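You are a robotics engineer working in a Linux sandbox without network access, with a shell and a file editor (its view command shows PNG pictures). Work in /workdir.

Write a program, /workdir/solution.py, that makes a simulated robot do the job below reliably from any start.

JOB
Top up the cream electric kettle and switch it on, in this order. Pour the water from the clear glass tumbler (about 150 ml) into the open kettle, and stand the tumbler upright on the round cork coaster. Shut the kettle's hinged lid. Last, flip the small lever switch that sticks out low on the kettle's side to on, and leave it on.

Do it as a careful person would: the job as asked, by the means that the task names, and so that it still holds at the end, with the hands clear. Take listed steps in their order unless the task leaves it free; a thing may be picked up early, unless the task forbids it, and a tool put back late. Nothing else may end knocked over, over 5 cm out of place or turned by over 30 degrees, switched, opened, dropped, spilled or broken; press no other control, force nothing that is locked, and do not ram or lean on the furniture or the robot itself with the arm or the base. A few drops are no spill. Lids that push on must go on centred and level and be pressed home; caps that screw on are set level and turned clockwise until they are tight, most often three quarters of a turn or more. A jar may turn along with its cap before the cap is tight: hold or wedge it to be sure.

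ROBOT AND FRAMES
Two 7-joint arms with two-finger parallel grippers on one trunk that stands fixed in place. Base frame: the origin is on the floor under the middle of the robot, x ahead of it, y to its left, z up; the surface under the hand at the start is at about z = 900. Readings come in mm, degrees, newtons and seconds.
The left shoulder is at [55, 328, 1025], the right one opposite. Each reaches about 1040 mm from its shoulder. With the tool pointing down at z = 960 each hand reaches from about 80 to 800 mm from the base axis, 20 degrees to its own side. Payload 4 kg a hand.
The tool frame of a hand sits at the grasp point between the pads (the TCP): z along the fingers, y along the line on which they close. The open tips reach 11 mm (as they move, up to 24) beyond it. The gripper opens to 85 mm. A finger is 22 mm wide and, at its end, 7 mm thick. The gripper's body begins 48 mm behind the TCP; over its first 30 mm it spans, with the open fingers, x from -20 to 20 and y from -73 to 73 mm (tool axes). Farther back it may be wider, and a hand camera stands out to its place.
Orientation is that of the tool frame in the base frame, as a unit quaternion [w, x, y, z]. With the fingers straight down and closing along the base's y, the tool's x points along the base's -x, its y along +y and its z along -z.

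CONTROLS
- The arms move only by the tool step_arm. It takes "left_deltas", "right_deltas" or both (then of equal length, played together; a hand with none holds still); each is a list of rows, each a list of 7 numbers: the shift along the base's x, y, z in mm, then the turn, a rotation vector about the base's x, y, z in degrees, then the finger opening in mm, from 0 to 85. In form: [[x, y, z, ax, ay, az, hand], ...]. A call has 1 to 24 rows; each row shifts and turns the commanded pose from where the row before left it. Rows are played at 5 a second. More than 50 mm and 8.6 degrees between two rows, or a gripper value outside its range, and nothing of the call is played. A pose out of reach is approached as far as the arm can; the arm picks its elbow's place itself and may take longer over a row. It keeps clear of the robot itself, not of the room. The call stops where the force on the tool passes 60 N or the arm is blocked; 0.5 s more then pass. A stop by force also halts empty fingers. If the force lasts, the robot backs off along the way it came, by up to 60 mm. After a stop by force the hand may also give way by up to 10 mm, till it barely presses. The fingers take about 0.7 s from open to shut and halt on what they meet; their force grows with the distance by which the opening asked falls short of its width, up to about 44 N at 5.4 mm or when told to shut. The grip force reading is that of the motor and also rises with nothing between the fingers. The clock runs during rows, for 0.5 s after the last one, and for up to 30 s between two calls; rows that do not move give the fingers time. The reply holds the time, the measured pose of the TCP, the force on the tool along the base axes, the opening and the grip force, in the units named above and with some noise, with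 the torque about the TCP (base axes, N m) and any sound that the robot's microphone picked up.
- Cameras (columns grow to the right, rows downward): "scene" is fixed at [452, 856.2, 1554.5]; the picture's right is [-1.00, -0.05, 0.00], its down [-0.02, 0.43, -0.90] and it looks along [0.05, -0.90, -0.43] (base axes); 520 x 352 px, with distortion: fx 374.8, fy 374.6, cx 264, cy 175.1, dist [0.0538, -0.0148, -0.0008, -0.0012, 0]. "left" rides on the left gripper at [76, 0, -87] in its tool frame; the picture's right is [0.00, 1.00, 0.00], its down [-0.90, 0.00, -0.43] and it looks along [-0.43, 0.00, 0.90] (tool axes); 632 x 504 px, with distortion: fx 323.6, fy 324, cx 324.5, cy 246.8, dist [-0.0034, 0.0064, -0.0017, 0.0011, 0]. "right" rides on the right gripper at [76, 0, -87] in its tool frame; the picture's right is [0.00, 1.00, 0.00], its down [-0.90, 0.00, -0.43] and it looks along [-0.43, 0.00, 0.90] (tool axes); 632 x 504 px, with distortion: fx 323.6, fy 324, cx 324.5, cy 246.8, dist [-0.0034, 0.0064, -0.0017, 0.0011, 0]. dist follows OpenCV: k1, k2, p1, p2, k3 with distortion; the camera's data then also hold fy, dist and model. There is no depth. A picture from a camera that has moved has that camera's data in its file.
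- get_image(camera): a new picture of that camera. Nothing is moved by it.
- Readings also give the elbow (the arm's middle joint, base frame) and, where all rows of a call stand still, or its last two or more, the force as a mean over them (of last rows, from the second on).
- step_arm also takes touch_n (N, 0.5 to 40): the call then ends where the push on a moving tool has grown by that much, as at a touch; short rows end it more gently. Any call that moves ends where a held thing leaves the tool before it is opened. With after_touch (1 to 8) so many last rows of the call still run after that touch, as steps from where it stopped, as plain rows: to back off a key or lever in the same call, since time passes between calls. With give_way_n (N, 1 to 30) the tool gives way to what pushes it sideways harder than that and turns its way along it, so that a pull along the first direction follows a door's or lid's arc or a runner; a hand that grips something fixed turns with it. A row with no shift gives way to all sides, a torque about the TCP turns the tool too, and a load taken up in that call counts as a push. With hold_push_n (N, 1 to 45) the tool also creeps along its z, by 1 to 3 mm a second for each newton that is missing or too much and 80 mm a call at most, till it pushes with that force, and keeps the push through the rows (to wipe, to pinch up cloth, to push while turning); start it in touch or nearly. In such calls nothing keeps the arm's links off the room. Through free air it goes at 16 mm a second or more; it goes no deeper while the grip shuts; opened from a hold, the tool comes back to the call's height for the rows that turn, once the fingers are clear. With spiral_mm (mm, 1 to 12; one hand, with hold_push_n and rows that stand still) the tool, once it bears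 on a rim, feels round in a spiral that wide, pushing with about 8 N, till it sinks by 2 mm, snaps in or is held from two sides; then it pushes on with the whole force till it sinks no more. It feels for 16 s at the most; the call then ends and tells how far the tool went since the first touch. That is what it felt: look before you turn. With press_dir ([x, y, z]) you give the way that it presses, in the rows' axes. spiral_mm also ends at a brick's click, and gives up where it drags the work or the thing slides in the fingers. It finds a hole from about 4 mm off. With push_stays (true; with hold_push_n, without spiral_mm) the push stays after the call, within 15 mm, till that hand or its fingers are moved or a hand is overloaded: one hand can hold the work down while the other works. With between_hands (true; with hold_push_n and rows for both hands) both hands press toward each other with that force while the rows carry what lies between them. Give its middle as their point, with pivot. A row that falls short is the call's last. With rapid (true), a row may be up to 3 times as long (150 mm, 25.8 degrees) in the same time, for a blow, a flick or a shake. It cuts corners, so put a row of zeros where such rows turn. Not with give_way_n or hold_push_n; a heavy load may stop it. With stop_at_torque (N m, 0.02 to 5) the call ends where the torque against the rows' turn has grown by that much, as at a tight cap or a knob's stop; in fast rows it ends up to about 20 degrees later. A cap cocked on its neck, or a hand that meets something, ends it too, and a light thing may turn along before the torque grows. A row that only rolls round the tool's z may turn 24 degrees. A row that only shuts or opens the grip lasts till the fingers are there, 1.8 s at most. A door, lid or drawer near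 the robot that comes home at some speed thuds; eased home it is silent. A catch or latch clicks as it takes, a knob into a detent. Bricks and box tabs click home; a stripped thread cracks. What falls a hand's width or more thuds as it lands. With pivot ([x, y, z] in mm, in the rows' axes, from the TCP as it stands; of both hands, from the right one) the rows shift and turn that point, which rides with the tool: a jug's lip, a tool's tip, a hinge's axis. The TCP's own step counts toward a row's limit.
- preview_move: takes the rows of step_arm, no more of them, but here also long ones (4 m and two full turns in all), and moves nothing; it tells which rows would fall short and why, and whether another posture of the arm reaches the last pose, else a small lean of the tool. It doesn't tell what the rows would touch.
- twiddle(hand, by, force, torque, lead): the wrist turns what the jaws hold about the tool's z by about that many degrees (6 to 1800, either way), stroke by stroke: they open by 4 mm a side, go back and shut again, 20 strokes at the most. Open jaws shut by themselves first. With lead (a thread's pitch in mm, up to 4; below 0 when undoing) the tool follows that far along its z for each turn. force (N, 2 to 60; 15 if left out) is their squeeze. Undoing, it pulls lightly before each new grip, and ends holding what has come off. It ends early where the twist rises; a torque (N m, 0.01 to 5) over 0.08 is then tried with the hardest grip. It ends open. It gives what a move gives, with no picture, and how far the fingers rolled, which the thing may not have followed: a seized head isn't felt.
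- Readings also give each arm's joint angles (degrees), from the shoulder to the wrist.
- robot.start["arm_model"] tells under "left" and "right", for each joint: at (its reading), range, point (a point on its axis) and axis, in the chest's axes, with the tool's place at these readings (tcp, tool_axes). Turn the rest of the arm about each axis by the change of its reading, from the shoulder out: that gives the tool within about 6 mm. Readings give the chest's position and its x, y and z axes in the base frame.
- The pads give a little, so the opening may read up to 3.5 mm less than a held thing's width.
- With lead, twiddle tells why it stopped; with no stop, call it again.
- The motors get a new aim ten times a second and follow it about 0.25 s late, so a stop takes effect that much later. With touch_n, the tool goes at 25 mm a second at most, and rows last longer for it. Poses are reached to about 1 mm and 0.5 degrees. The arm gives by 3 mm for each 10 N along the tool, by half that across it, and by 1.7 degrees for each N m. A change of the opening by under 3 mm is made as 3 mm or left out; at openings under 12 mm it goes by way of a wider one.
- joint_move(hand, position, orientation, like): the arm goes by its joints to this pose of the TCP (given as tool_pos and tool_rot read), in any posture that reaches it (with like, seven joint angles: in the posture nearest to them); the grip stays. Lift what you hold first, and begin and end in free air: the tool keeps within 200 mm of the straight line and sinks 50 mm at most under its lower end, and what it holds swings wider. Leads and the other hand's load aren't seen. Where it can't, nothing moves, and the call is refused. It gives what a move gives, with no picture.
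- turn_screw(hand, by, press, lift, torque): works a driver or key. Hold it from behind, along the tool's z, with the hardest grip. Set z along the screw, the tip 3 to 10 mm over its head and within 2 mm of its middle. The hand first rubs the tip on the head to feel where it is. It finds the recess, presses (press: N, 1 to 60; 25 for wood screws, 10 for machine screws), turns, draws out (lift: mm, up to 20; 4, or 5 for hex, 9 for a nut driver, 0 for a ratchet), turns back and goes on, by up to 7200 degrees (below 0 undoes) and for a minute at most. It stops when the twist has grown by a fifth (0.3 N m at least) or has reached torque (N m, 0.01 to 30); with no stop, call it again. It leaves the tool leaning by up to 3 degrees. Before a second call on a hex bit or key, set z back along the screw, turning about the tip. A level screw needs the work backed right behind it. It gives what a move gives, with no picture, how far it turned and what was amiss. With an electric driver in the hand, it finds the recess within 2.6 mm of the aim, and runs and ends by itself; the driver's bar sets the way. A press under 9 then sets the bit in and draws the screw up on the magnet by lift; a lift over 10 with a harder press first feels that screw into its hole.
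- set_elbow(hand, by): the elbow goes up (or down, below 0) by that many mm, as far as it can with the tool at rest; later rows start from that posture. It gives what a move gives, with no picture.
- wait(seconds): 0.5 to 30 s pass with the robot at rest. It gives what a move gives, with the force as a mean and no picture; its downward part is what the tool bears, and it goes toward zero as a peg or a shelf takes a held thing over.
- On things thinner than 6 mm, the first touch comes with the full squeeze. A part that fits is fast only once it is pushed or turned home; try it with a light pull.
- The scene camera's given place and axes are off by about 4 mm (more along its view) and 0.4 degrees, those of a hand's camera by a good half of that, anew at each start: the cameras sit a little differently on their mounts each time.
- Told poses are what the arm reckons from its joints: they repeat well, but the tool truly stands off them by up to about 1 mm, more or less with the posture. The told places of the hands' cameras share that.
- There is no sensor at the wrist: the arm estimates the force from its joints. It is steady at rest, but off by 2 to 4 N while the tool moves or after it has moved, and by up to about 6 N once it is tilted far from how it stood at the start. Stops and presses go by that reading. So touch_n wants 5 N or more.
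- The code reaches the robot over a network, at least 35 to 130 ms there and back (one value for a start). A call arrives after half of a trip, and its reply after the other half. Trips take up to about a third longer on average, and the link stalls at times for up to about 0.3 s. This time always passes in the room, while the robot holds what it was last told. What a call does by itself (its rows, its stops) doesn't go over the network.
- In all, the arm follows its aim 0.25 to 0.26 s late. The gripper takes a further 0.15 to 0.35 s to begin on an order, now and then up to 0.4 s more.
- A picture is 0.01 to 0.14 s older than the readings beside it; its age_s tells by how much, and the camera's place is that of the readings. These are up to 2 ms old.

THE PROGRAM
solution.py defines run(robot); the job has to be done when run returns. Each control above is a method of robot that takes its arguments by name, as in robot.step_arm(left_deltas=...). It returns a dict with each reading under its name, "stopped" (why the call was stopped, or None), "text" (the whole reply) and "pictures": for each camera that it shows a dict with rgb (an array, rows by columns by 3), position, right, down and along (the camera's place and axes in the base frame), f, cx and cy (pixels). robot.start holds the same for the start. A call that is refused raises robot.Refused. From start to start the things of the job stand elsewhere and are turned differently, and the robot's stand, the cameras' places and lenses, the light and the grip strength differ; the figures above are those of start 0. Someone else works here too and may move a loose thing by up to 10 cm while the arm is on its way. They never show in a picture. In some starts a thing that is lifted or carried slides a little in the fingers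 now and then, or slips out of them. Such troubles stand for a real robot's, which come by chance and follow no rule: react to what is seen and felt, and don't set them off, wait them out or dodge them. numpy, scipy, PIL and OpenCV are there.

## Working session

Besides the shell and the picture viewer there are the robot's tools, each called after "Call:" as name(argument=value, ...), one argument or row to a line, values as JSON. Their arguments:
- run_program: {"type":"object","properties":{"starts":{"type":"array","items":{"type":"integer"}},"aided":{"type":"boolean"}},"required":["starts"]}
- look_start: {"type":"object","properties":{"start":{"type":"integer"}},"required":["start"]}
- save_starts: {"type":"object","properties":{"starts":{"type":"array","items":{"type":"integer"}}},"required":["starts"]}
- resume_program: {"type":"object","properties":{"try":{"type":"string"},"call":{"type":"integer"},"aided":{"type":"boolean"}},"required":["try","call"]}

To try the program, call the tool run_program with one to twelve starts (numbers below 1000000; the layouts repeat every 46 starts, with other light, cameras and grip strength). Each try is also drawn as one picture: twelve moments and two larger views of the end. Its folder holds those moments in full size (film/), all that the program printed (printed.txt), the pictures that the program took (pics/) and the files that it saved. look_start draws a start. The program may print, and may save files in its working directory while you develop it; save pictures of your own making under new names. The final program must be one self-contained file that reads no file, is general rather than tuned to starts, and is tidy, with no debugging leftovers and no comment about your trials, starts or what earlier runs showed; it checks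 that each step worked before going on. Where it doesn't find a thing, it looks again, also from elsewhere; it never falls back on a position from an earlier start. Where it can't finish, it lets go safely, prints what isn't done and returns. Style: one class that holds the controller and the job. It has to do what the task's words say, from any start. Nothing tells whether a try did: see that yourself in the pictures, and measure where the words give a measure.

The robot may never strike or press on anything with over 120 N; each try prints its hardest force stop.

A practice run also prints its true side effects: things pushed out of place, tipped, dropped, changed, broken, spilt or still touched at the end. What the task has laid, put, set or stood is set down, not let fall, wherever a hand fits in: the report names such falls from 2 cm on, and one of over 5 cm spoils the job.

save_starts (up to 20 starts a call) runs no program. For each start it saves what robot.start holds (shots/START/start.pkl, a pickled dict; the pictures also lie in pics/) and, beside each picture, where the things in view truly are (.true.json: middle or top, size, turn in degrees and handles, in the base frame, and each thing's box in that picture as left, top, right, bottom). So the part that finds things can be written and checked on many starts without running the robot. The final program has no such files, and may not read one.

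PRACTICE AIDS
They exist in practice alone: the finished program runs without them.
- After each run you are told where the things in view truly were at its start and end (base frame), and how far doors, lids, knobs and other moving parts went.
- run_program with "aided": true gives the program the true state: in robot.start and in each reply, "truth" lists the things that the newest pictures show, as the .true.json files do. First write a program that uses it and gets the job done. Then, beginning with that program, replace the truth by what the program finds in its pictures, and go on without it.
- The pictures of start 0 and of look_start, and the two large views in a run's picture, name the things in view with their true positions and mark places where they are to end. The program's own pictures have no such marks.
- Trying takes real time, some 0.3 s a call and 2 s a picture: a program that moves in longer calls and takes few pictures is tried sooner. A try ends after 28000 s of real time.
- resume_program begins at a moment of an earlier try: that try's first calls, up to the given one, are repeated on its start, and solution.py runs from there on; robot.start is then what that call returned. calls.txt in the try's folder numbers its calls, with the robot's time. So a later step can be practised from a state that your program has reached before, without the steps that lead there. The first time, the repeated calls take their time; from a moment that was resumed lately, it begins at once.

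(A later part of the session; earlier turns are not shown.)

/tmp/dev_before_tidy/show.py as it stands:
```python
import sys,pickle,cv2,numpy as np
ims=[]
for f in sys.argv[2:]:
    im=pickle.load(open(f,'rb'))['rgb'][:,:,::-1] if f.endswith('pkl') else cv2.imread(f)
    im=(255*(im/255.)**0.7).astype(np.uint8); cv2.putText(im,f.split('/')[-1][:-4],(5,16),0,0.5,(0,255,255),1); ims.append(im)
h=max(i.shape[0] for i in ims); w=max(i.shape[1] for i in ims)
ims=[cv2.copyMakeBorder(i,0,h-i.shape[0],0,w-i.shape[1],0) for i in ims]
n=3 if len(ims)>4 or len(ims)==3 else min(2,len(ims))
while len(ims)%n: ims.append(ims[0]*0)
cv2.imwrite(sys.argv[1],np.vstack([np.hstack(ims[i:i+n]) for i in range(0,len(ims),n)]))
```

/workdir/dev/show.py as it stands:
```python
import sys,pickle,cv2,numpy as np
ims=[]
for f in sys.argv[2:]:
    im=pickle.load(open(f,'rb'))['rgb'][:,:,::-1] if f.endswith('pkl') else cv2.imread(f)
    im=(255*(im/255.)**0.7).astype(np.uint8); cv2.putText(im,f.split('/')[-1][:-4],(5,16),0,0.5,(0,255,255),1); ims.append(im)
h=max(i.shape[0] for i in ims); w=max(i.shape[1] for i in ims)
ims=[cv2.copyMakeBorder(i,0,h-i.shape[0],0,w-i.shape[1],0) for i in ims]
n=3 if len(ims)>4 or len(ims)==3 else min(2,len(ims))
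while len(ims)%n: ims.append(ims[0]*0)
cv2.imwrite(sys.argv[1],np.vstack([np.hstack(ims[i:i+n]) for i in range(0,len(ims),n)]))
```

Call:
run_program(
  starts=[95,96,99,101,102,103,104,106,107,108,109,110],
)

```text
start 95: the program ran to its end; ended at 183 s after 95 calls; force stops 0; side effects: none; picture: runs/016_start95/film.png
truly, at the start (base frame, mm): tumbler middle [305.0, -217.0, 946.0], turned -121.0 degrees; electric kettle middle [746.0, -140.0, 1014.0], turned -140.0 degrees; coaster top [297.0, 58.0, 906.0], turned -123.0 degrees; kettle lid middle [729.0, -155.0, 1172.0], turned to 82.0 degrees (shut 0.0, open 82.0); kettle switch middle [665.0, -82.0, 938.0], turned to 0.0 degrees (shut 0.0, open 14.0); blue cloth middle [614.0, -339.0, 901.0], its own corners [[509.0, -255.0, 902.0], [526.0, -442.0, 902.0], [714.0, -416.0, 901.0], [693.0, -232.0, 902.0]], 95% lying open; sponge middle [570.0, 335.0, 916.0]; teacup middle [575.0, 200.0, 931.0], turned -70.0 degrees; kitchen scale tare button middle [774.0, -420.0, 919.0], slid to -0.0 (shut 0.0, open 2.0); coaster middle [297.0, 58.0, 903.0], turned -123.0 degrees; teacup middle [570.0, 70.0, 931.0], turned -120.0 degrees; cloth drawer middle [456.0, -215.0, 746.0], slid to 0.0 (shut 0.0, open 370.0); creased tissue middle [667.0, 496.0, 902.0], its own corners [[617.0, 549.0, 903.0], [626.0, 437.0, 900.0], [718.0, 443.0, 902.0], [711.0, 554.0, 902.0]], 100% lying open; tea drawer middle [456.0, 235.0, 746.0], slid to -0.0 (shut 0.0, open 370.0); kettle base middle [770.0, -120.0, 911.0], turned -140.0 degrees; dip dish middle [705.0, 220.0, 915.0], turned -90.0 degrees
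truly, at the end (base frame, mm): tumbler middle [300.0, 62.0, 952.0], turned -132.0 degrees; electric kettle middle [746.0, -140.0, 1014.0], turned -140.0 degrees; coaster top [297.0, 58.0, 906.0], turned -123.0 degrees; kettle lid middle [768.0, -123.0, 1115.0], turned to -0.0 degrees (shut 0.0, open 82.0); kettle switch middle [667.0, -82.0, 928.0], turned to 14.0 degrees (shut 0.0, open 14.0); teacup middle [570.0, 70.0, 931.0], turned -120.0 degrees; teacup middle [575.0, 200.0, 931.0], turned -70.0 degrees; dip dish middle [705.0, 220.0, 915.0], turned -90.0 degrees
truly, parts that move: kettle lid turns from 0 (shut) to 82 (open) degrees: 82 at the start, -0 to 82 on the way, -0 at the end; kettle switch turns from 0 (shut) to 14 (open) degrees: 0 at the start, 0 to 14 on the way, 14 at the end; kitchen scale tare button slides from 0 (shut) to 2 (open) mm: -0 at the start, -0 to -0 on the way, -0 at the end; cloth drawer slides from 0 (shut) to 370 (open) mm: 0 at the start, 0 to 0 on the way, 0 at the end; tea drawer slides from 0 (shut) to 370 (open) mm: -0 at the start, -0 to -0 on the way, -0 at the end

start 96: the program ran to its end; ended at 199 s after 101 calls; force stops 0; side effects: none; picture: runs/016_start96/film.png
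truly, at the start (base frame, mm): tumbler middle [420.0, -119.0, 946.0], turned 10.0 degrees; electric kettle middle [746.0, -140.0, 1014.0], turned -140.0 degrees; coaster top [290.0, 315.0, 906.0], turned -164.0 degrees; kettle lid middle [729.0, -155.0, 1172.0], turned to 82.0 degrees (shut 0.0, open 82.0); kettle switch middle [665.0, -82.0, 938.0], turned to 0.0 degrees (shut 0.0, open 14.0); coaster middle [290.0, 315.0, 903.0], turned -164.0 degrees; sponge middle [570.0, 335.0, 916.0]; teacup middle [575.0, 200.0, 931.0], turned -70.0 degrees; blue cloth middle [614.0, -339.0, 901.0], its own corners [[509.0, -255.0, 902.0], [526.0, -442.0, 902.0], [714.0, -416.0, 901.0], [693.0, -232.0, 902.0]], 95% lying open; teacup middle [570.0, 70.0, 931.0], turned -120.0 degrees; creased tissue middle [667.0, 496.0, 902.0], its own corners [[617.0, 549.0, 903.0], [626.0, 437.0, 900.0], [718.0, 443.0, 902.0], [711.0, 554.0, 902.0]], 100% lying open; dip dish middle [705.0, 220.0, 915.0], turned -90.0 degrees; teaspoon middle [720.0, 330.0, 907.0], turned -20.0 degrees
truly, at the end (base frame, mm): tumbler middle [288.0, 309.0, 952.0], turned 18.0 degrees; electric kettle middle [746.0, -140.0, 1014.0], turned -140.0 degrees; coaster top [290.0, 315.0, 906.0], turned -164.0 degrees; kettle lid middle [768.0, -123.0, 1115.0], turned to -0.0 degrees (shut 0.0, open 82.0); kettle switch middle [667.0, -82.0, 928.0], turned to 14.0 degrees (shut 0.0, open 14.0); teacup middle [570.0, 70.0, 931.0], turned -120.0 degrees; teacup middle [575.0, 200.0, 931.0], turned -70.0 degrees; dip dish middle [705.0, 220.0, 915.0], turned -90.0 degrees
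truly, parts that move: kettle lid turns from 0 (shut) to 82 (open) degrees: 82 at the start, -0 to 82 on the way, -0 at the end; kettle switch turns from 0 (shut) to 14 (open) degrees: 0 at the start, 0 to 14 on the way, 14 at the end; kitchen scale tare button slides from 0 (shut) to 2 (open) mm: -0 at the start, -0 to -0 on the way, -0 at the end

start 99: the program ran to its end; ended at 193 s after 95 calls; force stops 0; side effects: none; picture: runs/016_start99/film.png
truly, at the start (base frame, mm): tumbler middle [289.0, 99.0, 946.0], turned -95.0 degrees; electric kettle middle [746.0, -140.0, 1014.0], turned -140.0 degrees; coaster top [326.0, -76.0, 906.0], turned -118.0 degrees; kettle lid middle [729.0, -155.0, 1172.0], turned to 82.0 degrees (shut 0.0, open 82.0); kettle switch middle [665.0, -82.0, 938.0], turned to 0.0 degrees (shut 0.0, open 14.0); sponge middle [570.0, 335.0, 916.0]; teacup middle [575.0, 200.0, 931.0], turned -70.0 degrees; blue cloth middle [614.0, -339.0, 901.0], its own corners [[509.0, -255.0, 902.0], [526.0, -442.0, 902.0], [714.0, -416.0, 901.0], [693.0, -232.0, 902.0]], 95% lying open; coaster middle [326.0, -76.0, 903.0], turned -118.0 degrees; teacup middle [570.0, 70.0, 931.0], turned -120.0 degrees; creased tissue middle [667.0, 496.0, 902.0], its own corners [[617.0, 549.0, 903.0], [626.0, 437.0, 900.0], [718.0, 443.0, 902.0], [711.0, 554.0, 902.0]], 100% lying open; dip dish middle [705.0, 220.0, 915.0], turned -90.0 degrees; teaspoon middle [720.0, 330.0, 907.0], turned -20.0 degrees
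truly, at the end (base frame, mm): tumbler middle [323.0, -76.0, 952.0], turned -94.0 degrees; electric kettle middle [746.0, -140.0, 1014.0], turned -140.0 degrees; coaster top [326.0, -76.0, 906.0], turned -118.0 degrees; kettle lid middle [768.0, -123.0, 1115.0], turned to -0.0 degrees (shut 0.0, open 82.0); kettle switch middle [667.0, -82.0, 928.0], turned to 14.0 degrees (shut 0.0, open 14.0); teacup middle [570.0, 70.0, 931.0], turned -120.0 degrees; teacup middle [575.0, 200.0, 931.0], turned -70.0 degrees; dip dish middle [705.0, 220.0, 915.0], turned -90.0 degrees
truly, parts that move: kettle lid turns from 0 (shut) to 82 (open) degrees: 82 at the start, -0 to 82 on the way, -0 at the end; kettle switch turns from 0 (shut) to 14 (open) degrees: 0 at the start, 0 to 14 on the way, 14 at the end; kitchen scale tare button slides from 0 (shut) to 2 (open) mm: -0 at the start, -0 to -0 on the way, -0 at the end

start 101: the program ran to its end; ended at 189 s after 93 calls; force stops 0; side effects: none; picture: runs/016_start101/film.png
truly, at the start (base frame, mm): tumbler middle [380.0, -203.0, 946.0], turned 60.0 degrees; electric kettle middle [796.0, -190.0, 1014.0], turned -140.0 degrees; coaster top [413.0, 131.0, 906.0], turned -2.0 degrees; kettle lid middle [779.0, -205.0, 1172.0], turned to 82.0 degrees (shut 0.0, open 82.0); kettle switch middle [715.0, -132.0, 938.0], turned to 0.0 degrees (shut 0.0, open 14.0); coaster middle [413.0, 131.0, 903.0], turned -2.0 degrees; sponge middle [620.0, 285.0, 916.0]; teacup middle [625.0, 150.0, 931.0], turned -70.0 degrees; blue cloth middle [664.0, -389.0, 901.0], its own corners [[559.0, -305.0, 902.0], [576.0, -492.0, 902.0], [764.0, -466.0, 901.0], [743.0, -282.0, 902.0]], 95% lying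 open; creased tissue middle [717.0, 446.0, 902.0], its own corners [[667.0, 499.0, 903.0], [676.0, 387.0, 900.0], [768.0, 393.0, 902.0], [761.0, 504.0, 902.0]], 100% lying open; teacup middle [620.0, 20.0, 931.0], turned -120.0 degrees
truly, at the end (base frame, mm): tumbler middle [413.0, 131.0, 952.0], turned 69.0 degrees; electric kettle middle [796.0, -190.0, 1014.0], turned -140.0 degrees; coaster top [413.0, 131.0, 906.0], turned -2.0 degrees; kettle lid middle [818.0, -173.0, 1115.0], turned to -0.0 degrees (shut 0.0, open 82.0); kettle switch middle [717.0, -132.0, 928.0], turned to 14.0 degrees (shut 0.0, open 14.0); teacup middle [620.0, 20.0, 931.0], turned -120.0 degrees; teacup middle [625.0, 150.0, 931.0], turned -70.0 degrees; coaster middle [413.0, 131.0, 903.0], turned -2.0 degrees; dip dish middle [755.0, 170.0, 915.0], turned -90.0 degrees
truly, parts that move: kettle lid turns from 0 (shut) to 82 (open) degrees: 82 at the start, -0 to 82 on the way, -0 at the end; kettle switch turns from 0 (shut) to 14 (open) degrees: 0 at the start, 0 to 14 on the way, 14 at the end; kitchen scale tare button slides from 0 (shut) to 2 (open) mm: -0 at the start, -0 to -0 on the way, -0 at the end

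start 102: the program ran to its end; ended at 183 s after 95 calls; force stops 0; side effects: none; picture: runs/016_start102/film.png
truly, at the start (base frame, mm): tumbler middle [291.0, -52.0, 946.0], turned -72.0 degrees; electric kettle middle [746.0, -140.0, 1014.0], turned -140.0 degrees; coaster top [281.0, 132.0, 906.0], turned -83.0 degrees; kettle lid middle [729.0, -155.0, 1172.0], turned to 82.0 degrees (shut 0.0, open 82.0); kettle switch middle [665.0, -82.0, 938.0], turned to 0.0 degrees (shut 0.0, open 14.0); blue cloth middle [614.0, -339.0, 901.0], its own corners [[509.0, -255.0, 902.0], [526.0, -442.0, 902.0], [714.0, -416.0, 901.0], [693.0, -232.0, 902.0]], 95% lying open; sponge middle [570.0, 335.0, 916.0]; teacup middle [575.0, 200.0, 931.0], turned -70.0 degrees; coaster middle [281.0, 132.0, 903.0], turned -83.0 degrees; kitchen scale tare button middle [774.0, -420.0, 919.0], slid to -0.0 (shut 0.0, open 2.0); teacup middle [570.0, 70.0, 931.0], turned -120.0 degrees; cloth drawer middle [456.0, -215.0, 746.0], slid to 0.0 (shut 0.0, open 370.0); creased tissue middle [667.0, 496.0, 902.0], its own corners [[617.0, 549.0, 903.0], [626.0, 437.0, 900.0], [718.0, 443.0, 902.0], [711.0, 554.0, 902.0]], 100% lying open; tea drawer middle [456.0, 235.0, 746.0], slid to -0.0 (shut 0.0, open 370.0); kettle base middle [770.0, -120.0, 911.0], turned -140.0 degrees; dip dish middle [705.0, 220.0, 915.0], turned -90.0 degrees
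truly, at the end (base frame, mm): tumbler middle [279.0, 130.0, 952.0], turned -76.0 degrees; electric kettle middle [746.0, -140.0, 1014.0], turned -140.0 degrees; coaster top [281.0, 132.0, 906.0], turned -83.0 degrees; kettle lid middle [768.0, -123.0, 1115.0], turned to -0.0 degrees (shut 0.0, open 82.0); kettle switch middle [667.0, -82.0, 928.0], turned to 14.0 degrees (shut 0.0, open 14.0); teacup middle [570.0, 70.0, 931.0], turned -120.0 degrees; teacup middle [575.0, 200.0, 931.0], turned -70.0 degrees; dip dish middle [705.0, 220.0, 915.0], turned -90.0 degrees
truly, parts that move: kettle lid turns from 0 (shut) to 82 (open) degrees: 82 at the start, -0 to 82 on the way, -0 at the end; kettle switch turns from 0 (shut) to 14 (open) degrees: 0 at the start, 0 to 14 on the way, 14 at the end; kitchen scale tare button slides from 0 (shut) to 2 (open) mm: -0 at the start, -0 to -0 on the way, -0 at the end; cloth drawer slides from 0 (shut) to 370 (open) mm: 0 at the start, 0 to 0 on the way, 0 at the end; tea drawer slides from 0 (shut) to 370 (open) mm: -0 at the start, -0 to -0 on the way, -0 at the end

start 103: the program ran to its end; ended at 197 s after 95 calls; force stops 0; side effects: none; picture: runs/016_start103/film.png
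truly, at the start (base frame, mm): tumbler middle [297.0, 115.0, 946.0], turned 5.0 degrees; electric kettle middle [746.0, -140.0, 1014.0], turned -140.0 degrees; coaster top [306.0, 264.0, 906.0], turned -45.0 degrees; kettle lid middle [729.0, -155.0, 1172.0], turned to 82.0 degrees (shut 0.0, open 82.0); kettle switch middle [665.0, -82.0, 938.0], turned to 0.0 degrees (shut 0.0, open 14.0); coaster middle [306.0, 264.0, 903.0], turned -45.0 degrees; sponge middle [570.0, 335.0, 916.0]; teacup middle [575.0, 200.0, 931.0], turned -70.0 degrees; blue cloth middle [614.0, -339.0, 901.0], its own corners [[509.0, -255.0, 902.0], [526.0, -442.0, 902.0], [714.0, -416.0, 901.0], [693.0, -232.0, 902.0]], 95% lying open; teacup middle [570.0, 70.0, 931.0], turned -120.0 degrees; creased tissue middle [667.0, 496.0, 902.0], its own corners [[617.0, 549.0, 903.0], [626.0, 437.0, 900.0], [718.0, 443.0, 902.0], [711.0, 554.0, 902.0]], 100% lying open; dip dish middle [705.0, 220.0, 915.0], turned -90.0 degrees; teaspoon middle [720.0, 330.0, 907.0], turned -20.0 degrees
truly, at the end (base frame, mm): tumbler middle [308.0, 264.0, 952.0], turned 25.0 degrees; electric kettle middle [746.0, -140.0, 1014.0], turned -140.0 degrees; coaster top [306.0, 264.0, 906.0], turned -45.0 degrees; kettle lid middle [768.0, -123.0, 1115.0], turned to -0.0 degrees (shut 0.0, open 82.0); kettle switch middle [667.0, -82.0, 928.0], turned to 14.0 degrees (shut 0.0, open 14.0); teacup middle [570.0, 70.0, 931.0], turned -120.0 degrees; teacup middle [575.0, 200.0, 931.0], turned -70.0 degrees; dip dish middle [705.0, 220.0, 915.0], turned -90.0 degrees
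truly, parts that move: kettle lid turns from 0 (shut) to 82 (open) degrees: 82 at the start, -0 to 82 on the way, -0 at the end; kettle switch turns from 0 (shut) to 14 (open) degrees: 0 at the start, 0 to 14 on the way, 14 at the end; kitchen scale tare button slides from 0 (shut) to 2 (open) mm: -0 at the start, -0 to -0 on the way, -0 at the end

start 104: the program ran to its end; ended at 192 s after 94 calls; force stops 0; side effects: none; picture: runs/016_start104/film.png
truly, at the start (base frame, mm): tumbler middle [548.0, -146.0, 946.0], turned 82.0 degrees; electric kettle middle [746.0, -190.0, 1014.0], turned -140.0 degrees; coaster top [327.0, 147.0, 906.0], turned -49.0 degrees; kettle lid middle [729.0, -205.0, 1172.0], turned to 82.0 degrees (shut 0.0, open 82.0); kettle switch middle [665.0, -132.0, 938.0], turned to 0.0 degrees (shut 0.0, open 14.0); sponge middle [570.0, 285.0, 916.0]; coaster middle [327.0, 147.0, 903.0], turned -49.0 degrees; teacup middle [575.0, 150.0, 931.0], turned -70.0 degrees; blue cloth middle [614.0, -389.0, 901.0], its own corners [[509.0, -305.0, 902.0], [526.0, -492.0, 902.0], [714.0, -466.0, 901.0], [693.0, -282.0, 902.0]], 95% lying open; creased tissue middle [667.0, 446.0, 902.0], its own corners [[617.0, 499.0, 903.0], [626.0, 387.0, 900.0], [718.0, 393.0, 902.0], [711.0, 504.0, 902.0]], 100% lying open; teacup middle [570.0, 20.0, 931.0], turned -120.0 degrees; dip dish middle [705.0, 170.0, 915.0], turned -90.0 degrees; teaspoon middle [720.0, 280.0, 907.0], turned -20.0 degrees
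truly, at the end (base frame, mm): tumbler middle [327.0, 143.0, 952.0], turned 39.0 degrees; electric kettle middle [746.0, -190.0, 1014.0], turned -140.0 degrees; coaster top [327.0, 147.0, 906.0], turned -49.0 degrees; kettle lid middle [768.0, -173.0, 1115.0], turned to -0.0 degrees (shut 0.0, open 82.0); kettle switch middle [667.0, -132.0, 928.0], turned to 14.0 degrees (shut 0.0, open 14.0); teacup middle [570.0, 20.0, 931.0], turned -120.0 degrees; teacup middle [575.0, 150.0, 931.0], turned -70.0 degrees; dip dish middle [705.0, 170.0, 915.0], turned -90.0 degrees
truly, parts that move: kettle lid turns from 0 (shut) to 82 (open) degrees: 82 at the start, -0 to 82 on the way, -0 at the end; kettle switch turns from 0 (shut) to 14 (open) degrees: 0 at the start, 0 to 14 on the way, 14 at the end; kitchen scale tare button slides from 0 (shut) to 2 (open) mm: -0 at the start, -0 to -0 on the way, -0 at the end

start 106: the program ran to its end; ended at 191 s after 94 calls; force stops 0; side effects: none; picture: runs/016_start106/film.png
truly, at the start (base frame, mm): tumbler middle [282.0, -26.0, 946.0], turned -124.0 degrees; electric kettle middle [746.0, -140.0, 1014.0], turned -140.0 degrees; coaster top [371.0, 155.0, 906.0], turned -101.0 degrees; kettle lid middle [729.0, -155.0, 1172.0], turned to 82.0 degrees (shut 0.0, open 82.0); kettle switch middle [665.0, -82.0, 938.0], turned to 0.0 degrees (shut 0.0, open 14.0); coaster middle [371.0, 155.0, 903.0], turned -101.0 degrees; sponge middle [570.0, 335.0, 916.0]; teacup middle [575.0, 200.0, 931.0], turned -70.0 degrees; blue cloth middle [614.0, -339.0, 901.0], its own corners [[509.0, -255.0, 902.0], [526.0, -442.0, 902.0], [714.0, -416.0, 901.0], [693.0, -232.0, 902.0]], 95% lying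 open; teacup middle [570.0, 70.0, 931.0], turned -120.0 degrees; creased tissue middle [667.0, 496.0, 902.0], its own corners [[617.0, 549.0, 903.0], [626.0, 437.0, 900.0], [718.0, 443.0, 902.0], [711.0, 554.0, 902.0]], 100% lying open; dip dish middle [705.0, 220.0, 915.0], turned -90.0 degrees; teaspoon middle [720.0, 330.0, 907.0], turned -20.0 degrees
truly, at the end (base frame, mm): tumbler middle [370.0, 153.0, 952.0], turned -104.0 degrees; electric kettle middle [746.0, -140.0, 1014.0], turned -140.0 degrees; coaster top [371.0, 155.0, 906.0], turned -101.0 degrees; kettle lid middle [768.0, -123.0, 1115.0], turned to -0.0 degrees (shut 0.0, open 82.0); kettle switch middle [667.0, -82.0, 928.0], turned to 14.0 degrees (shut 0.0, open 14.0); teacup middle [570.0, 70.0, 931.0], turned -120.0 degrees; teacup middle [575.0, 200.0, 931.0], turned -70.0 degrees; dip dish middle [705.0, 220.0, 915.0], turned -90.0 degrees; coaster middle [371.0, 155.0, 903.0], turned -101.0 degrees
truly, parts that move: kettle lid turns from 0 (shut) to 82 (open) degrees: 82 at the start, -0 to 82 on the way, -0 at the end; kettle switch turns from 0 (shut) to 14 (open) degrees: 0 at the start, 0 to 14 on the way, 14 at the end; kitchen scale tare button slides from 0 (shut) to 2 (open) mm: -0 at the start, -0 to -0 on the way, -0 at the end

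start 107: the program ran to its end; ended at 184 s after 94 calls; force stops 0; side effects: none; picture: runs/016_start107/film.png
truly, at the start (base frame, mm): tumbler middle [393.0, -220.0, 946.0], turned -128.0 degrees; electric kettle middle [746.0, -140.0, 1014.0], turned -140.0 degrees; coaster top [324.0, 131.0, 906.0], turned -95.0 degrees; kettle lid middle [729.0, -155.0, 1172.0], turned to 82.0 degrees (shut 0.0, open 82.0); kettle switch middle [665.0, -82.0, 938.0], turned to 0.0 degrees (shut 0.0, open 14.0); sponge middle [570.0, 335.0, 916.0]; coaster middle [324.0, 131.0, 903.0], turned -95.0 degrees; teacup middle [575.0, 200.0, 931.0], turned -70.0 degrees; blue cloth middle [614.0, -339.0, 901.0], its own corners [[509.0, -255.0, 902.0], [526.0, -442.0, 902.0], [714.0, -416.0, 901.0], [693.0, -232.0, 902.0]], 95% lying open; teacup middle [570.0, 70.0, 931.0], turned -120.0 degrees; creased tissue middle [667.0, 496.0, 902.0], its own corners [[617.0, 549.0, 903.0], [626.0, 437.0, 900.0], [718.0, 443.0, 902.0], [711.0, 554.0, 902.0]], 100% lying open; dip dish middle [705.0, 220.0, 915.0], turned -90.0 degrees; teaspoon middle [720.0, 330.0, 907.0], turned -20.0 degrees
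truly, at the end (base frame, mm): tumbler middle [327.0, 129.0, 952.0], turned -149.0 degrees; electric kettle middle [746.0, -140.0, 1014.0], turned -140.0 degrees; coaster top [324.0, 132.0, 906.0], turned -95.0 degrees; kettle lid middle [768.0, -123.0, 1115.0], turned to -0.0 degrees (shut 0.0, open 82.0); kettle switch middle [667.0, -82.0, 928.0], turned to 14.0 degrees (shut 0.0, open 14.0); teacup middle [570.0, 70.0, 931.0], turned -120.0 degrees; teacup middle [575.0, 200.0, 931.0], turned -70.0 degrees; dip dish middle [705.0, 220.0, 915.0], turned -90.0 degrees
truly, parts that move: kettle lid turns from 0 (shut) to 82 (open) degrees: 82 at the start, -0 to 82 on the way, -0 at the end; kettle switch turns from 0 (shut) to 14 (open) degrees: 0 at the start, 0 to 14 on the way, 14 at the end; kitchen scale tare button slides from 0 (shut) to 2 (open) mm: -0 at the start, -0 to -0 on the way, -0 at the end

start 108: the program ran to its end; ended at 191 s after 93 calls; force stops 0; side effects: none; picture: runs/016_start108/film.png
truly, at the start (base frame, mm): tumbler middle [416.0, -156.0, 946.0], turned 132.0 degrees; electric kettle middle [746.0, -140.0, 1014.0], turned -140.0 degrees; coaster top [351.0, 126.0, 906.0], turned 130.0 degrees; kettle lid middle [729.0, -155.0, 1172.0], turned to 82.0 degrees (shut 0.0, open 82.0); kettle switch middle [665.0, -82.0, 938.0], turned to 0.0 degrees (shut 0.0, open 14.0); sponge middle [570.0, 335.0, 916.0]; coaster middle [351.0, 126.0, 903.0], turned 130.0 degrees; teacup middle [575.0, 200.0, 931.0], turned -70.0 degrees; blue cloth middle [614.0, -339.0, 901.0], its own corners [[509.0, -255.0, 902.0], [526.0, -442.0, 902.0], [714.0, -416.0, 901.0], [693.0, -232.0, 902.0]], 95% lying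 open; teacup middle [570.0, 70.0, 931.0], turned -120.0 degrees; creased tissue middle [667.0, 496.0, 902.0], its own corners [[617.0, 549.0, 903.0], [626.0, 437.0, 900.0], [718.0, 443.0, 902.0], [711.0, 554.0, 902.0]], 100% lying open; dip dish middle [705.0, 220.0, 915.0], turned -90.0 degrees; teaspoon middle [720.0, 330.0, 907.0], turned -20.0 degrees
truly, at the end (base frame, mm): tumbler middle [350.0, 131.0, 952.0], turned 115.0 degrees; electric kettle middle [746.0, -140.0, 1014.0], turned -140.0 degrees; coaster top [351.0, 125.0, 906.0], turned 130.0 degrees; kettle lid middle [768.0, -123.0, 1115.0], turned to -0.0 degrees (shut 0.0, open 82.0); kettle switch middle [667.0, -82.0, 928.0], turned to 14.0 degrees (shut 0.0, open 14.0); teacup middle [570.0, 70.0, 931.0], turned -120.0 degrees; teacup middle [575.0, 200.0, 931.0], turned -70.0 degrees; dip dish middle [705.0, 220.0, 915.0], turned -90.0 degrees; coaster middle [351.0, 125.0, 903.0], turned 130.0 degrees
truly, parts that move: kettle lid turns from 0 (shut) to 82 (open) degrees: 82 at the start, -0 to 82 on the way, -0 at the end; kettle switch turns from 0 (shut) to 14 (open) degrees: 0 at the start, 0 to 14 on the way, 14 at the end; kitchen scale tare button slides from 0 (shut) to 2 (open) mm: -0 at the start, -0 to -0 on the way, -0 at the end

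start 109: the program ran to its end; ended at 188 s after 92 calls; force stops 0; side effects: none; picture: runs/016_start109/film.png
truly, at the start (base frame, mm): tumbler middle [513.0, -76.0, 946.0], turned 76.0 degrees; electric kettle middle [746.0, -140.0, 1014.0], turned -140.0 degrees; coaster top [308.0, 227.0, 906.0], turned -75.0 degrees; kettle lid middle [729.0, -155.0, 1172.0], turned to 82.0 degrees (shut 0.0, open 82.0); kettle switch middle [665.0, -82.0, 938.0], turned to 0.0 degrees (shut 0.0, open 14.0); blue cloth middle [614.0, -339.0, 901.0], its own corners [[509.0, -255.0, 902.0], [526.0, -442.0, 902.0], [714.0, -416.0, 901.0], [693.0, -232.0, 902.0]], 95% lying open; coaster middle [308.0, 227.0, 903.0], turned -75.0 degrees; sponge middle [570.0, 335.0, 916.0]; teacup middle [575.0, 200.0, 931.0], turned -70.0 degrees; kitchen scale tare button middle [774.0, -420.0, 919.0], slid to -0.0 (shut 0.0, open 2.0); teacup middle [570.0, 70.0, 931.0], turned -120.0 degrees; creased tissue middle [667.0, 496.0, 902.0], its own corners [[617.0, 549.0, 903.0], [626.0, 437.0, 900.0], [718.0, 443.0, 902.0], [711.0, 554.0, 902.0]], 100% lying open; kettle base middle [770.0, -120.0, 911.0], turned -140.0 degrees; dip dish middle [705.0, 220.0, 915.0], turned -90.0 degrees; kitchen scale middle [860.0, -365.0, 909.0], turned -90.0 degrees; teaspoon middle [720.0, 330.0, 907.0], turned -20.0 degrees
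truly, at the end (base frame, mm): tumbler middle [310.0, 227.0, 952.0], turned 54.0 degrees; electric kettle middle [746.0, -140.0, 1014.0], turned -140.0 degrees; coaster top [308.0, 227.0, 906.0], turned -75.0 degrees; kettle lid middle [768.0, -123.0, 1115.0], turned to -0.0 degrees (shut 0.0, open 82.0); kettle switch middle [667.0, -82.0, 929.0], turned to 14.0 degrees (shut 0.0, open 14.0); teacup middle [572.0, 72.0, 931.0], turned -112.0 degrees; teacup middle [575.0, 200.0, 931.0], turned -70.0 degrees; dip dish middle [705.0, 220.0, 915.0], turned -90.0 degrees
truly, parts that move: kettle lid turns from 0 (shut) to 82 (open) degrees: 82 at the start, -0 to 82 on the way, -0 at the end; kettle switch turns from 0 (shut) to 14 (open) degrees: 0 at the start, 0 to 14 on the way, 14 at the end; kitchen scale tare button slides from 0 (shut) to 2 (open) mm: -0 at the start, -0 to -0 on the way, -0 at the end

start 110: the program ran to its end; ended at 184 s after 93 calls; force stops 0; side effects: none; picture: runs/016_start110/film.png
truly, at the start (base frame, mm): tumbler middle [354.0, -181.0, 946.0], turned -14.0 degrees; electric kettle middle [746.0, -190.0, 1014.0], turned -140.0 degrees; coaster top [436.0, 96.0, 906.0], turned 173.0 degrees; kettle lid middle [729.0, -205.0, 1172.0], turned to 82.0 degrees (shut 0.0, open 82.0); kettle switch middle [665.0, -132.0, 938.0], turned to 0.0 degrees (shut 0.0, open 14.0); sponge middle [570.0, 285.0, 916.0]; teacup middle [575.0, 150.0, 931.0], turned -70.0 degrees; blue cloth middle [614.0, -389.0, 901.0], its own corners [[509.0, -305.0, 902.0], [526.0, -492.0, 902.0], [714.0, -466.0, 901.0], [693.0, -282.0, 902.0]], 95% lying open; coaster middle [436.0, 96.0, 903.0], turned 173.0 degrees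; creased tissue middle [667.0, 446.0, 902.0], its own corners [[617.0, 499.0, 903.0], [626.0, 387.0, 900.0], [718.0, 393.0, 902.0], [711.0, 504.0, 902.0]], 100% lying open; teacup middle [570.0, 20.0, 931.0], turned -120.0 degrees; dip dish middle [705.0, 170.0, 915.0], turned -90.0 degrees; teaspoon middle [720.0, 280.0, 907.0], turned -20.0 degrees
truly, at the end (base frame, mm): tumbler middle [438.0, 94.0, 952.0], turned -2.0 degrees; electric kettle middle [746.0, -190.0, 1014.0], turned -140.0 degrees; coaster top [436.0, 96.0, 906.0], turned 173.0 degrees; kettle lid middle [768.0, -173.0, 1115.0], turned to -0.0 degrees (shut 0.0, open 82.0); kettle switch middle [667.0, -132.0, 928.0], turned to 14.0 degrees (shut 0.0, open 14.0); teacup middle [570.0, 20.0, 931.0], turned -120.0 degrees; teacup middle [575.0, 150.0, 931.0], turned -70.0 degrees; coaster middle [436.0, 96.0, 903.0], turned 173.0 degrees; dip dish middle [705.0, 170.0, 915.0], turned -90.0 degrees
truly, parts that move: kettle lid turns from 0 (shut) to 82 (open) degrees: 82 at the start, -0 to 82 on the way, -0 at the end; kettle switch turns from 0 (shut) to 14 (open) degrees: 0 at the start, 0 to 14 on the way, 14 at the end; kitchen scale tare button slides from 0 (shut) to 2 (open) mm: -0 at the start, -0 to -0 on the way, -0 at the end
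```

```bash
cd /workdir && python3 dev/rep.py 016 | grep -v "^  rate" | cut -c1-230; grep -h water_shows runs/016*/printed.txt | sort | uniq -c; sed -n 1,70p runs/016_start109/printed.txt | cut -c1-170
```

```text
== runs/016_start95 done 4 ['cpu 31']
  coaster [298 60] 0.92 [297 59] 0.88 [290 -183] 0.17 [651 -182] 0.18 | [296 59] 0.89 [296 58] 0.91 | head -95 -> -95 -106 -> -106
  kettle [770 -120] 0.9 0.84 0.71 [766 -121] 112.0 0.70 0.36 | held min 0.2 grips [22 0 -0 -0] | bend 19.0 108.0 q5 153.0 q7 154.0 elbow 1293 lamp ['True']
== runs/016_start96 done 4 ['cpu 33']
  coaster [595 35] 0.00 [598 65] 0.00 [753 -132] 0.00 [649 -180] 0.16 [289 313] 0.93 | [288 313] 0.83 [288 314] 0.95 | head -84 -> -84 -79 -> -79
  kettle [771 -122] 0.6 0.78 0.64 [770 -122] 112.4 0.79 0.38 | held min 0.76 grips [47 0 0 0] | bend 21.0 111.0 q5 152.0 q7 151.0 elbow 1284 lamp ['True']
== runs/016_start99 done 4 ['cpu 33']
  coaster [323 -70] 0.86 [324 -72] 0.90 [325 -75] 0.63 [648 -180] 0.17 | [324 -74] 0.80 [324 -77] 0.93 | head -108 -> -108 -100 -> -100
  kettle [767 -120] 0.7 0.82 0.64 [769 -121] 113.1 0.78 0.38 | held min 0.68 grips [48 1 0 0] | bend 21.0 108.0 q5 150.0 q7 151.0 elbow 1285 lamp ['True']
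== runs/016_start101 done 4 ['cpu 32']
  coaster [413 133] 0.89 [413 132] 0.53 [340 -114] 0.16 [332 -293] 0.17 | [411 132] 0.85 [411 132] 0.90 | head -86 -> -86 -81 -> -81
  kettle [819 -167] 0.6 0.82 0.57 [819 -171] 129.1 0.76 0.18 | held min 0.77 grips [47 1 0 0] | bend 23.0 108.0 q5 151.0 q7 156.0 elbow 1234 lamp ['True']
== runs/016_start102 done 4 ['cpu 33']
  coaster [283 130] 0.91 [281 129] 0.71 [756 -135] 0.00 [655 -186] 0.17 | [279 129] 0.86 [279 129] 0.95 | head -106 -> -106 -108 -> -108
  kettle [773 -123] 0.6 0.78 0.62 [769 -120] 112.7 0.81 0.38 | held min 0.73 grips [47 0 0 0] | bend 21.0 108.0 q5 152.0 q7 152.0 elbow 1283 lamp ['True']
== runs/016_start103 done 4 ['cpu 34']
  coaster [306 267] 0.68 [307 268] 0.79 [293 -255] 0.17 [651 -176] 0.18 | [307 268] 0.74 [306 266] 0.85 | head -104 -> -104 -85 -> -85
  kettle [769 -115] 0.9 0.81 0.64 [772 -114] 112.4 0.74 0.38 | held min 0.7 grips [48 2 0 0] | bend 22.0 109.0 q5 152.0 q7 152.0 elbow 1286 lamp ['True']
== runs/016_start104 done 4 ['cpu 31']
  coaster [328 145] 0.88 [324 144] 0.36 [759 -187] 0.00 [652 -232] 0.17 | [328 145] 0.84 [328 148] 0.89 | head -66 -> -53 -97 -> -97
  kettle [773 -170] 0.8 0.78 0.65 [772 -169] 119.1 0.70 0.17 | held min 0.75 grips [48 -0 0 0] | bend 17.0 108.0 q5 156.0 q7 160.0 elbow 1267 lamp ['True']
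== runs/016_start106 done 4 ['cpu 31']
  coaster [369 154] 0.89 [370 154] 0.60 [288 -226] 0.16 [649 -183] 0.16 | [370 154] 0.87 [370 155] 0.93 | head -108 -> -108 -87 -> -87
  kettle [769 -120] 0.4 0.77 0.59 [770 -119] 112.8 0.72 0.37 | held min 0.74 grips [48 -1 0 0] | bend 22.0 108.0 q5 151.0 q7 152.0 elbow 1283 lamp ['True']
== runs/016_start107 done 4 ['cpu 31']
  coaster [329 131] 0.85 [328 128] 0.39 [295 -262] 0.17 [657 -182] 0.16 | [326 129] 0.70 [326 128] 0.87 | head -84 -> -84 -98 -> -98
  kettle [775 -120] 0.5 0.75 0.55 [769 -123] 112.6 0.79 0.37 | held min 0.48 grips [47 -1 0 0] [46 -5 -1 -4] [42 1 1 -2] [38 2 1 -4] | bend 21.0 108.0 q5 151.0 q7 152.0 elbow 1283 lamp ['True']
== runs/016_start108 done 4 ['cpu 34']
  coaster [353 129] 0.92 [352 128] 0.43 [292 -247] 0.17 [577 88] 0.24 | [352 128] 0.85 [351 127] 0.90 | head -83 -> -83 -93 -> -93
  kettle [770 -117] 1.2 0.83 0.67 [767 -121] 112.8 0.75 0.38 | held min 0.24 grips [24 1 -0 4] | bend 19.0 108.0 q5 153.0 q7 154.0 elbow 1292 lamp ['True']
== runs/016_start109 done 4 ['cpu 32']
  coaster [308 231] 0.89 [310 234] 0.60 [383 6] 0.00 [656 -183] 0.18 | [311 230] 0.84 [310 234] 0.89 | head -70 -> -68 -91 -> -91
  kettle [776 -118] 0.3 0.70 0.59 [768 -123] 112.8 0.80 0.38 | held min 0.78 grips [49 3 0 0] | bend 22.0 108.0 q5 149.0 q7 150.0 elbow 1282 lamp ['True']
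== runs/016_start110 done 4 ['cpu 30']
  coaster [438 95] 0.85 [438 94] 0.82 [290 -229] 0.20 [651 -232] 0.17 | [437 94] 0.88 [436 95] 0.94 | head -91 -> -91 -79 -> -79
  kettle [772 -170] 0.7 0.76 0.59 [773 -170] 117.9 0.71 0.17 | held min 0.81 grips [48 0 0 0] | bend 17.0 108.0 q5 154.0 q7 159.0 elbow 1267 lamp ['True']
     12       water_shows False
#1 joint t9 p[ 420. -325. 1380.] q[  2. -17.   0.  74.   1.  78.  -1.] F[ 3. -0. -0.] w85.1 e1428  
#2 joint t25 p[ 430.  400. 1270.] q[ -32.    8.   11.   69.  139. -108.  -89.] F[ 1.  0. -2.] w85.1 e1442  
#3 joint t26 p[ 430.  400. 1270.] q[ -32.    7.   11.   69.  139. -108.  -89.] F[ 1.  0. -3.] w85.1 e1442  
#5 joint t28 p[ 415.  294. 1270.] q[ -23.    2.    4.   75.  141. -104.  -93.] F[ 1. -1. -1.] w85.1 e1445  
#6 joint t30 p[ 400.  190. 1270.] q[-13.   1.  -4.  77. 141. -99. -99.] F[ 1.  2. -2.] w85.1 e1446  
#8 joint t32 p[ 405.   75. 1270.] q[  19.    2.   10.   77.  142.  -88. -111.] F[ 2.  2. -0.] w85.1 e1445  
#9 joint t34 p[ 410.  -40. 1270.] q[  37.    8.   14.   71.  142.  -80. -119.] F[ 3.  2. -2.] w85.1 e1441  
#11 joint t35 p[ 485.   -5. 1280.] q[  35.    7.   17.   73.  143.  -70. -127.] F[ 1.  3. -2.] w85.1 e1442  
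#12 joint t37 p[ 560.   30. 1290.] q[  35.    8.   20.   74.  147.  -58. -139.] F[ 3.  2. -3.] w85.1 e1441  
      fit_kettle [ 776. -118.] 0.3 0.70 0.59
      fit_kettle [ 768. -123.] 112.8 0.80 0.38
      spot_coaster [308. 231.] 0.89
      spot_coaster [310. 234.] 0.60
      spot_coaster [383.   6.] 0.00
      spot_coaster [ 656. -183.] 0.18
      rate_glass [516. -75.] 1.10
      rate_glass [516. -75.] 1.10
      rate_glass [516. -75.] 1.10
      rate_glass [516. -75.] 1.10
      clear_heading [516. -75. 900.] easy -70 -> -68
#15 joint t64 p[ 524.   11. 1185.] q[ 28.   6.  15. 105. 108. -43. -90.] F[ 3.  3. -4.] w85.1 e1443  
#16 joint t67 p[ 488.   -8. 1080.] q[ 21.  19.  12. 125.  72. -60. -38.] F[ 5.  1. -3.] w85.1 e1423  
      fit_standing_glass [513. -70.] 0.91
#18 step_ t69 p[486.  -4. 994.] q[ 20.  32.  12. 131.  63. -70. -20.] F[ 3.  1. -3.] w85.1 e1382  
      fit_standing_glass [513. -72.] 0.77
#20 step_ t72 p[497. -35. 957.] q[ 23.  39.  10. 128.  57. -70. -16.] F[0. 1. 0.] w85.1 e1353  
      fit_standing_glass [514. -72.] 0.84
#22 step_ t75 p[514. -72. 942.] q[ 27.  42.   9. 123.  52. -67. -17.] F[ 3.  2. -3.] w85.1 e1337  
      fit_standing_glass [514. -75.] 0.65
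#24 step_ t77 p[514. -72. 943.] q[ 27.  42.   9. 123.  52. -68. -17.] F[1. 1. 0.] w75.3 e1336  
      fit_held_glass [53.  0. -1.  1.] 0.93
#26 step_ t78 p[514. -72. 963.] q[ 27.  39.   8. 123.  53. -65. -19.] F[ 3.  2. -9.] w75.3 e1352  
#27 step_ t80 p[ 514.  -73. 1080.] q[ 26.  23.   8. 118.  65. -53. -39.] F[ 3.  2. -8.] w75.3 e1412  
      fit_held_glass [53. -1. -1.  1.] 0.99
      fit_held_glass [53. -1. -1.  1.] 0.99
      check_grip [49.  3.  0.  0.]
#29 joint t82 p[ 513.   67. 1130.] q[ 19.   6.  12. 130.  66. -46. -43.] F[ 2.  1. -9.] w75.3 e1443  
      fit_held_glass [53. -0. -1.  1.] 0.89
      fit_held_glass [53. -0. -1.  1.] 0.89
      check_grip [49.  3.  0.  0.]
#31 joint t85 p[ 613.   53. 1162.] q[ 17.  15.  11. 110.  76. -44. -58.] F[ 2.  2. -7.] w75.3 e1432  
#32 joint t86 p[ 712.   38. 1195.] q[ 17.  25.  13.  88.  86. -45. -75.] F[ 2.  0. -8.] w75.3 e1406  
      fit_held_glass [53. -1. -0.  1.] 0.84
      fit_held_glass [51.  2. -2.  2.] 0.84
      check_grip [49.  3.  0.  0.]
      fit_kettle [ 768. -123.] 112.7 0.79 0.38
#35 step_ t90 p[ 810.  -74. 1176.] q[ 24.  42.  14.  62.  92. -37. -91.] F[ 4.  2. -8.] w75.3 e1337  
      fit_kettle [ 768. -123.] 112.8 0.81 0.39
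      fit_held_glass [53. -1. -0.  1.] 0.98
      fit_held_glass [53. -1. -0.  1.] 0.98
      check_grip [49.  3.  0.  0.]
#38 step_ t93 p[ 824.  -61. 1190.] q[ 28.  39.  14.  67.  81. -22. -42.] F[ 3.  3. -8.] w75.3 e1351  
      fit_held_glass [52. -0. -0.  2.] 0.79
      fit_held_glass [52.  0. -2.  2.] 0.78
      check_grip [49.  3.  0.  0.]
#40 step_ t98 p[ 833.  -79. 1199.] q[ 29.  46.  24.  65.  60. -42.  12.] F[ 3.  3. -8.] w75.3 e1318  
      fit_held_glass [52.  1. -1.  2.] 0.88
      fit_held_glass [52.  1. -1.  2.] 0.88
      check_grip [49.  3.  0.  0.]
#42 step_ t102 p[ 812. -101. 1210.] q[ 26.  52.  25.  61.  50. -61.  53.] F[ 2.  2. -9.] w75.3 e1282  
#43 wait t105 p[ 812. -101. 1211.] q[ 26.  52.  25.  61.  50. -61.  53.] F[ 2.  2. -9.] w75.3 e1282  
      fit_held_glass [52.  1. -1.  2.] 0.95
      fit_held_glass [53. -0. -1.  2.] 0.95
      check_grip [49.  3.  0.  0.]
#45 step_ t110 p[ 809.  -75. 1175.] q[ 24.  42.  12.  62.  93. -36. -92.] F[ 4.  3. -5.] w75.3 e1338  
#46 step_ t112 p[ 712.   40. 1201.] q[ 15.  24.  10.  88.  87. -44. -76.] F[ 2.  1. -6.] w75.3 e1408  
#47 joint t114 p[ 612.   53. 1166.] q[ 18.  14.  12. 110.  75. -45. -58.] F[ 3.  2. -5.] w75.3 e1432  
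#48 joint t116 p[ 512.   67. 1130.] q[ 18.   6.  11. 130.  65. -46. -42.] F[ 4.  2. -5.] w75.3 e1443  
      fit_held_glass [53.  0. -1.  1.] 0.84
      fit_held_glass [52.  2. -1.  4.] 0.85
```

```bash
cd /workdir && ls runs/016_start109 runs/016_start109/film | head -60; python3 dev/show.py dev/m1.png runs/016_start109/00[47]_survey_left.pkl runs/016_start109/01*_survey_left.pkl runs/016_start109/01[0-5]*find_kettle_left.pkl runs/016_start109/film/0[23]*
```

```text
runs/016_start109:
004_survey_left.pkl
007_survey_left.pkl
010_survey_left.pkl
013_find_kettle_left.pkl
014_find_kettle_right.pkl
017_close_in_left.pkl
019_close_in_left.pkl
021_close_in_left.pkl
023_close_in_left.pkl
025_take_hold_left.pkl
028_check_grip_left.pkl
030_check_grip_left.pkl
033_check_grip_left.pkl
034_kettle_has_moved_right.pkl
036_kettle_has_moved_right.pkl
037_check_grip_left.pkl
039_check_grip_left.pkl
041_check_grip_left.pkl
044_check_grip_left.pkl
049_check_grip_left.pkl
050_pour_left.pkl
054_hover_over_coaster_left.pkl
055_check_grip_left.pkl
058_check_grip_left.pkl
060_stand_on_coaster_left.pkl
061_check_grip_left.pkl
067_glass_is_on_coaster_left.pkl
071_find_kettle_left.pkl
072_find_kettle_right.pkl
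082_find_kettle_left.pkl
083_find_kettle_right.pkl
089_switch_on_left.pkl
calls.txt
film
film.png
pics
printed.txt
solution.py

runs/016_start109/film:
00_0s.png
01_25s.png
02_38s.png
03_69s.png
04_80s.png
05_93s.png
06_105s.png
07_116s.png
08_131s.png
09_149s.png
10_171s.png
11_188s.png
```

```bash
cd /workdir && python3 dev/show.py dev/m1.png runs/016_start109/007_survey_left.pkl runs/016_start109/013_find_kettle_left.pkl runs/016_start109/071_find_kettle_left.pkl runs/016_start109/film/03* runs/016_start109/film/04* runs/016_start109/film/10*; grep -n "clear_heading" runs/*_start17/printed.txt runs/*_start59/printed.txt runs/*_start13/printed.txt
```

```text
runs/010_start17/printed.txt:19:      clear_heading [510. -76. 900.] easy -71 -> -63
runs/010_start17/printed.txt:74:      clear_heading [306. 227. 906.] easy -92 -> -92
runs/013_start17/printed.txt:20:      clear_heading [412. -65. 900.] easy -86 -> -86
runs/013_start17/printed.txt:25:      clear_heading [511. -76. 900.] easy -71 -> -63
runs/013_start17/printed.txt:80:      clear_heading [306. 167. 906.] easy -99 -> -99
runs/013_start17/printed.txt:101:      clear_heading [306. 227. 906.] easy -93 -> -93
runs/015_start59/printed.txt:20:      clear_heading [549. -81. 900.] easy -66 -> -28
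runs/015_start59/printed.txt:85:      clear_heading [297.  81. 906.] easy -106 -> -106
runs/008_start13/printed.txt:19:      clear_heading [548. -78. 900.] easy -67 -> -25
runs/008_start13/printed.txt:81:      clear_heading [296.  83. 906.] easy -108 -> -108
```

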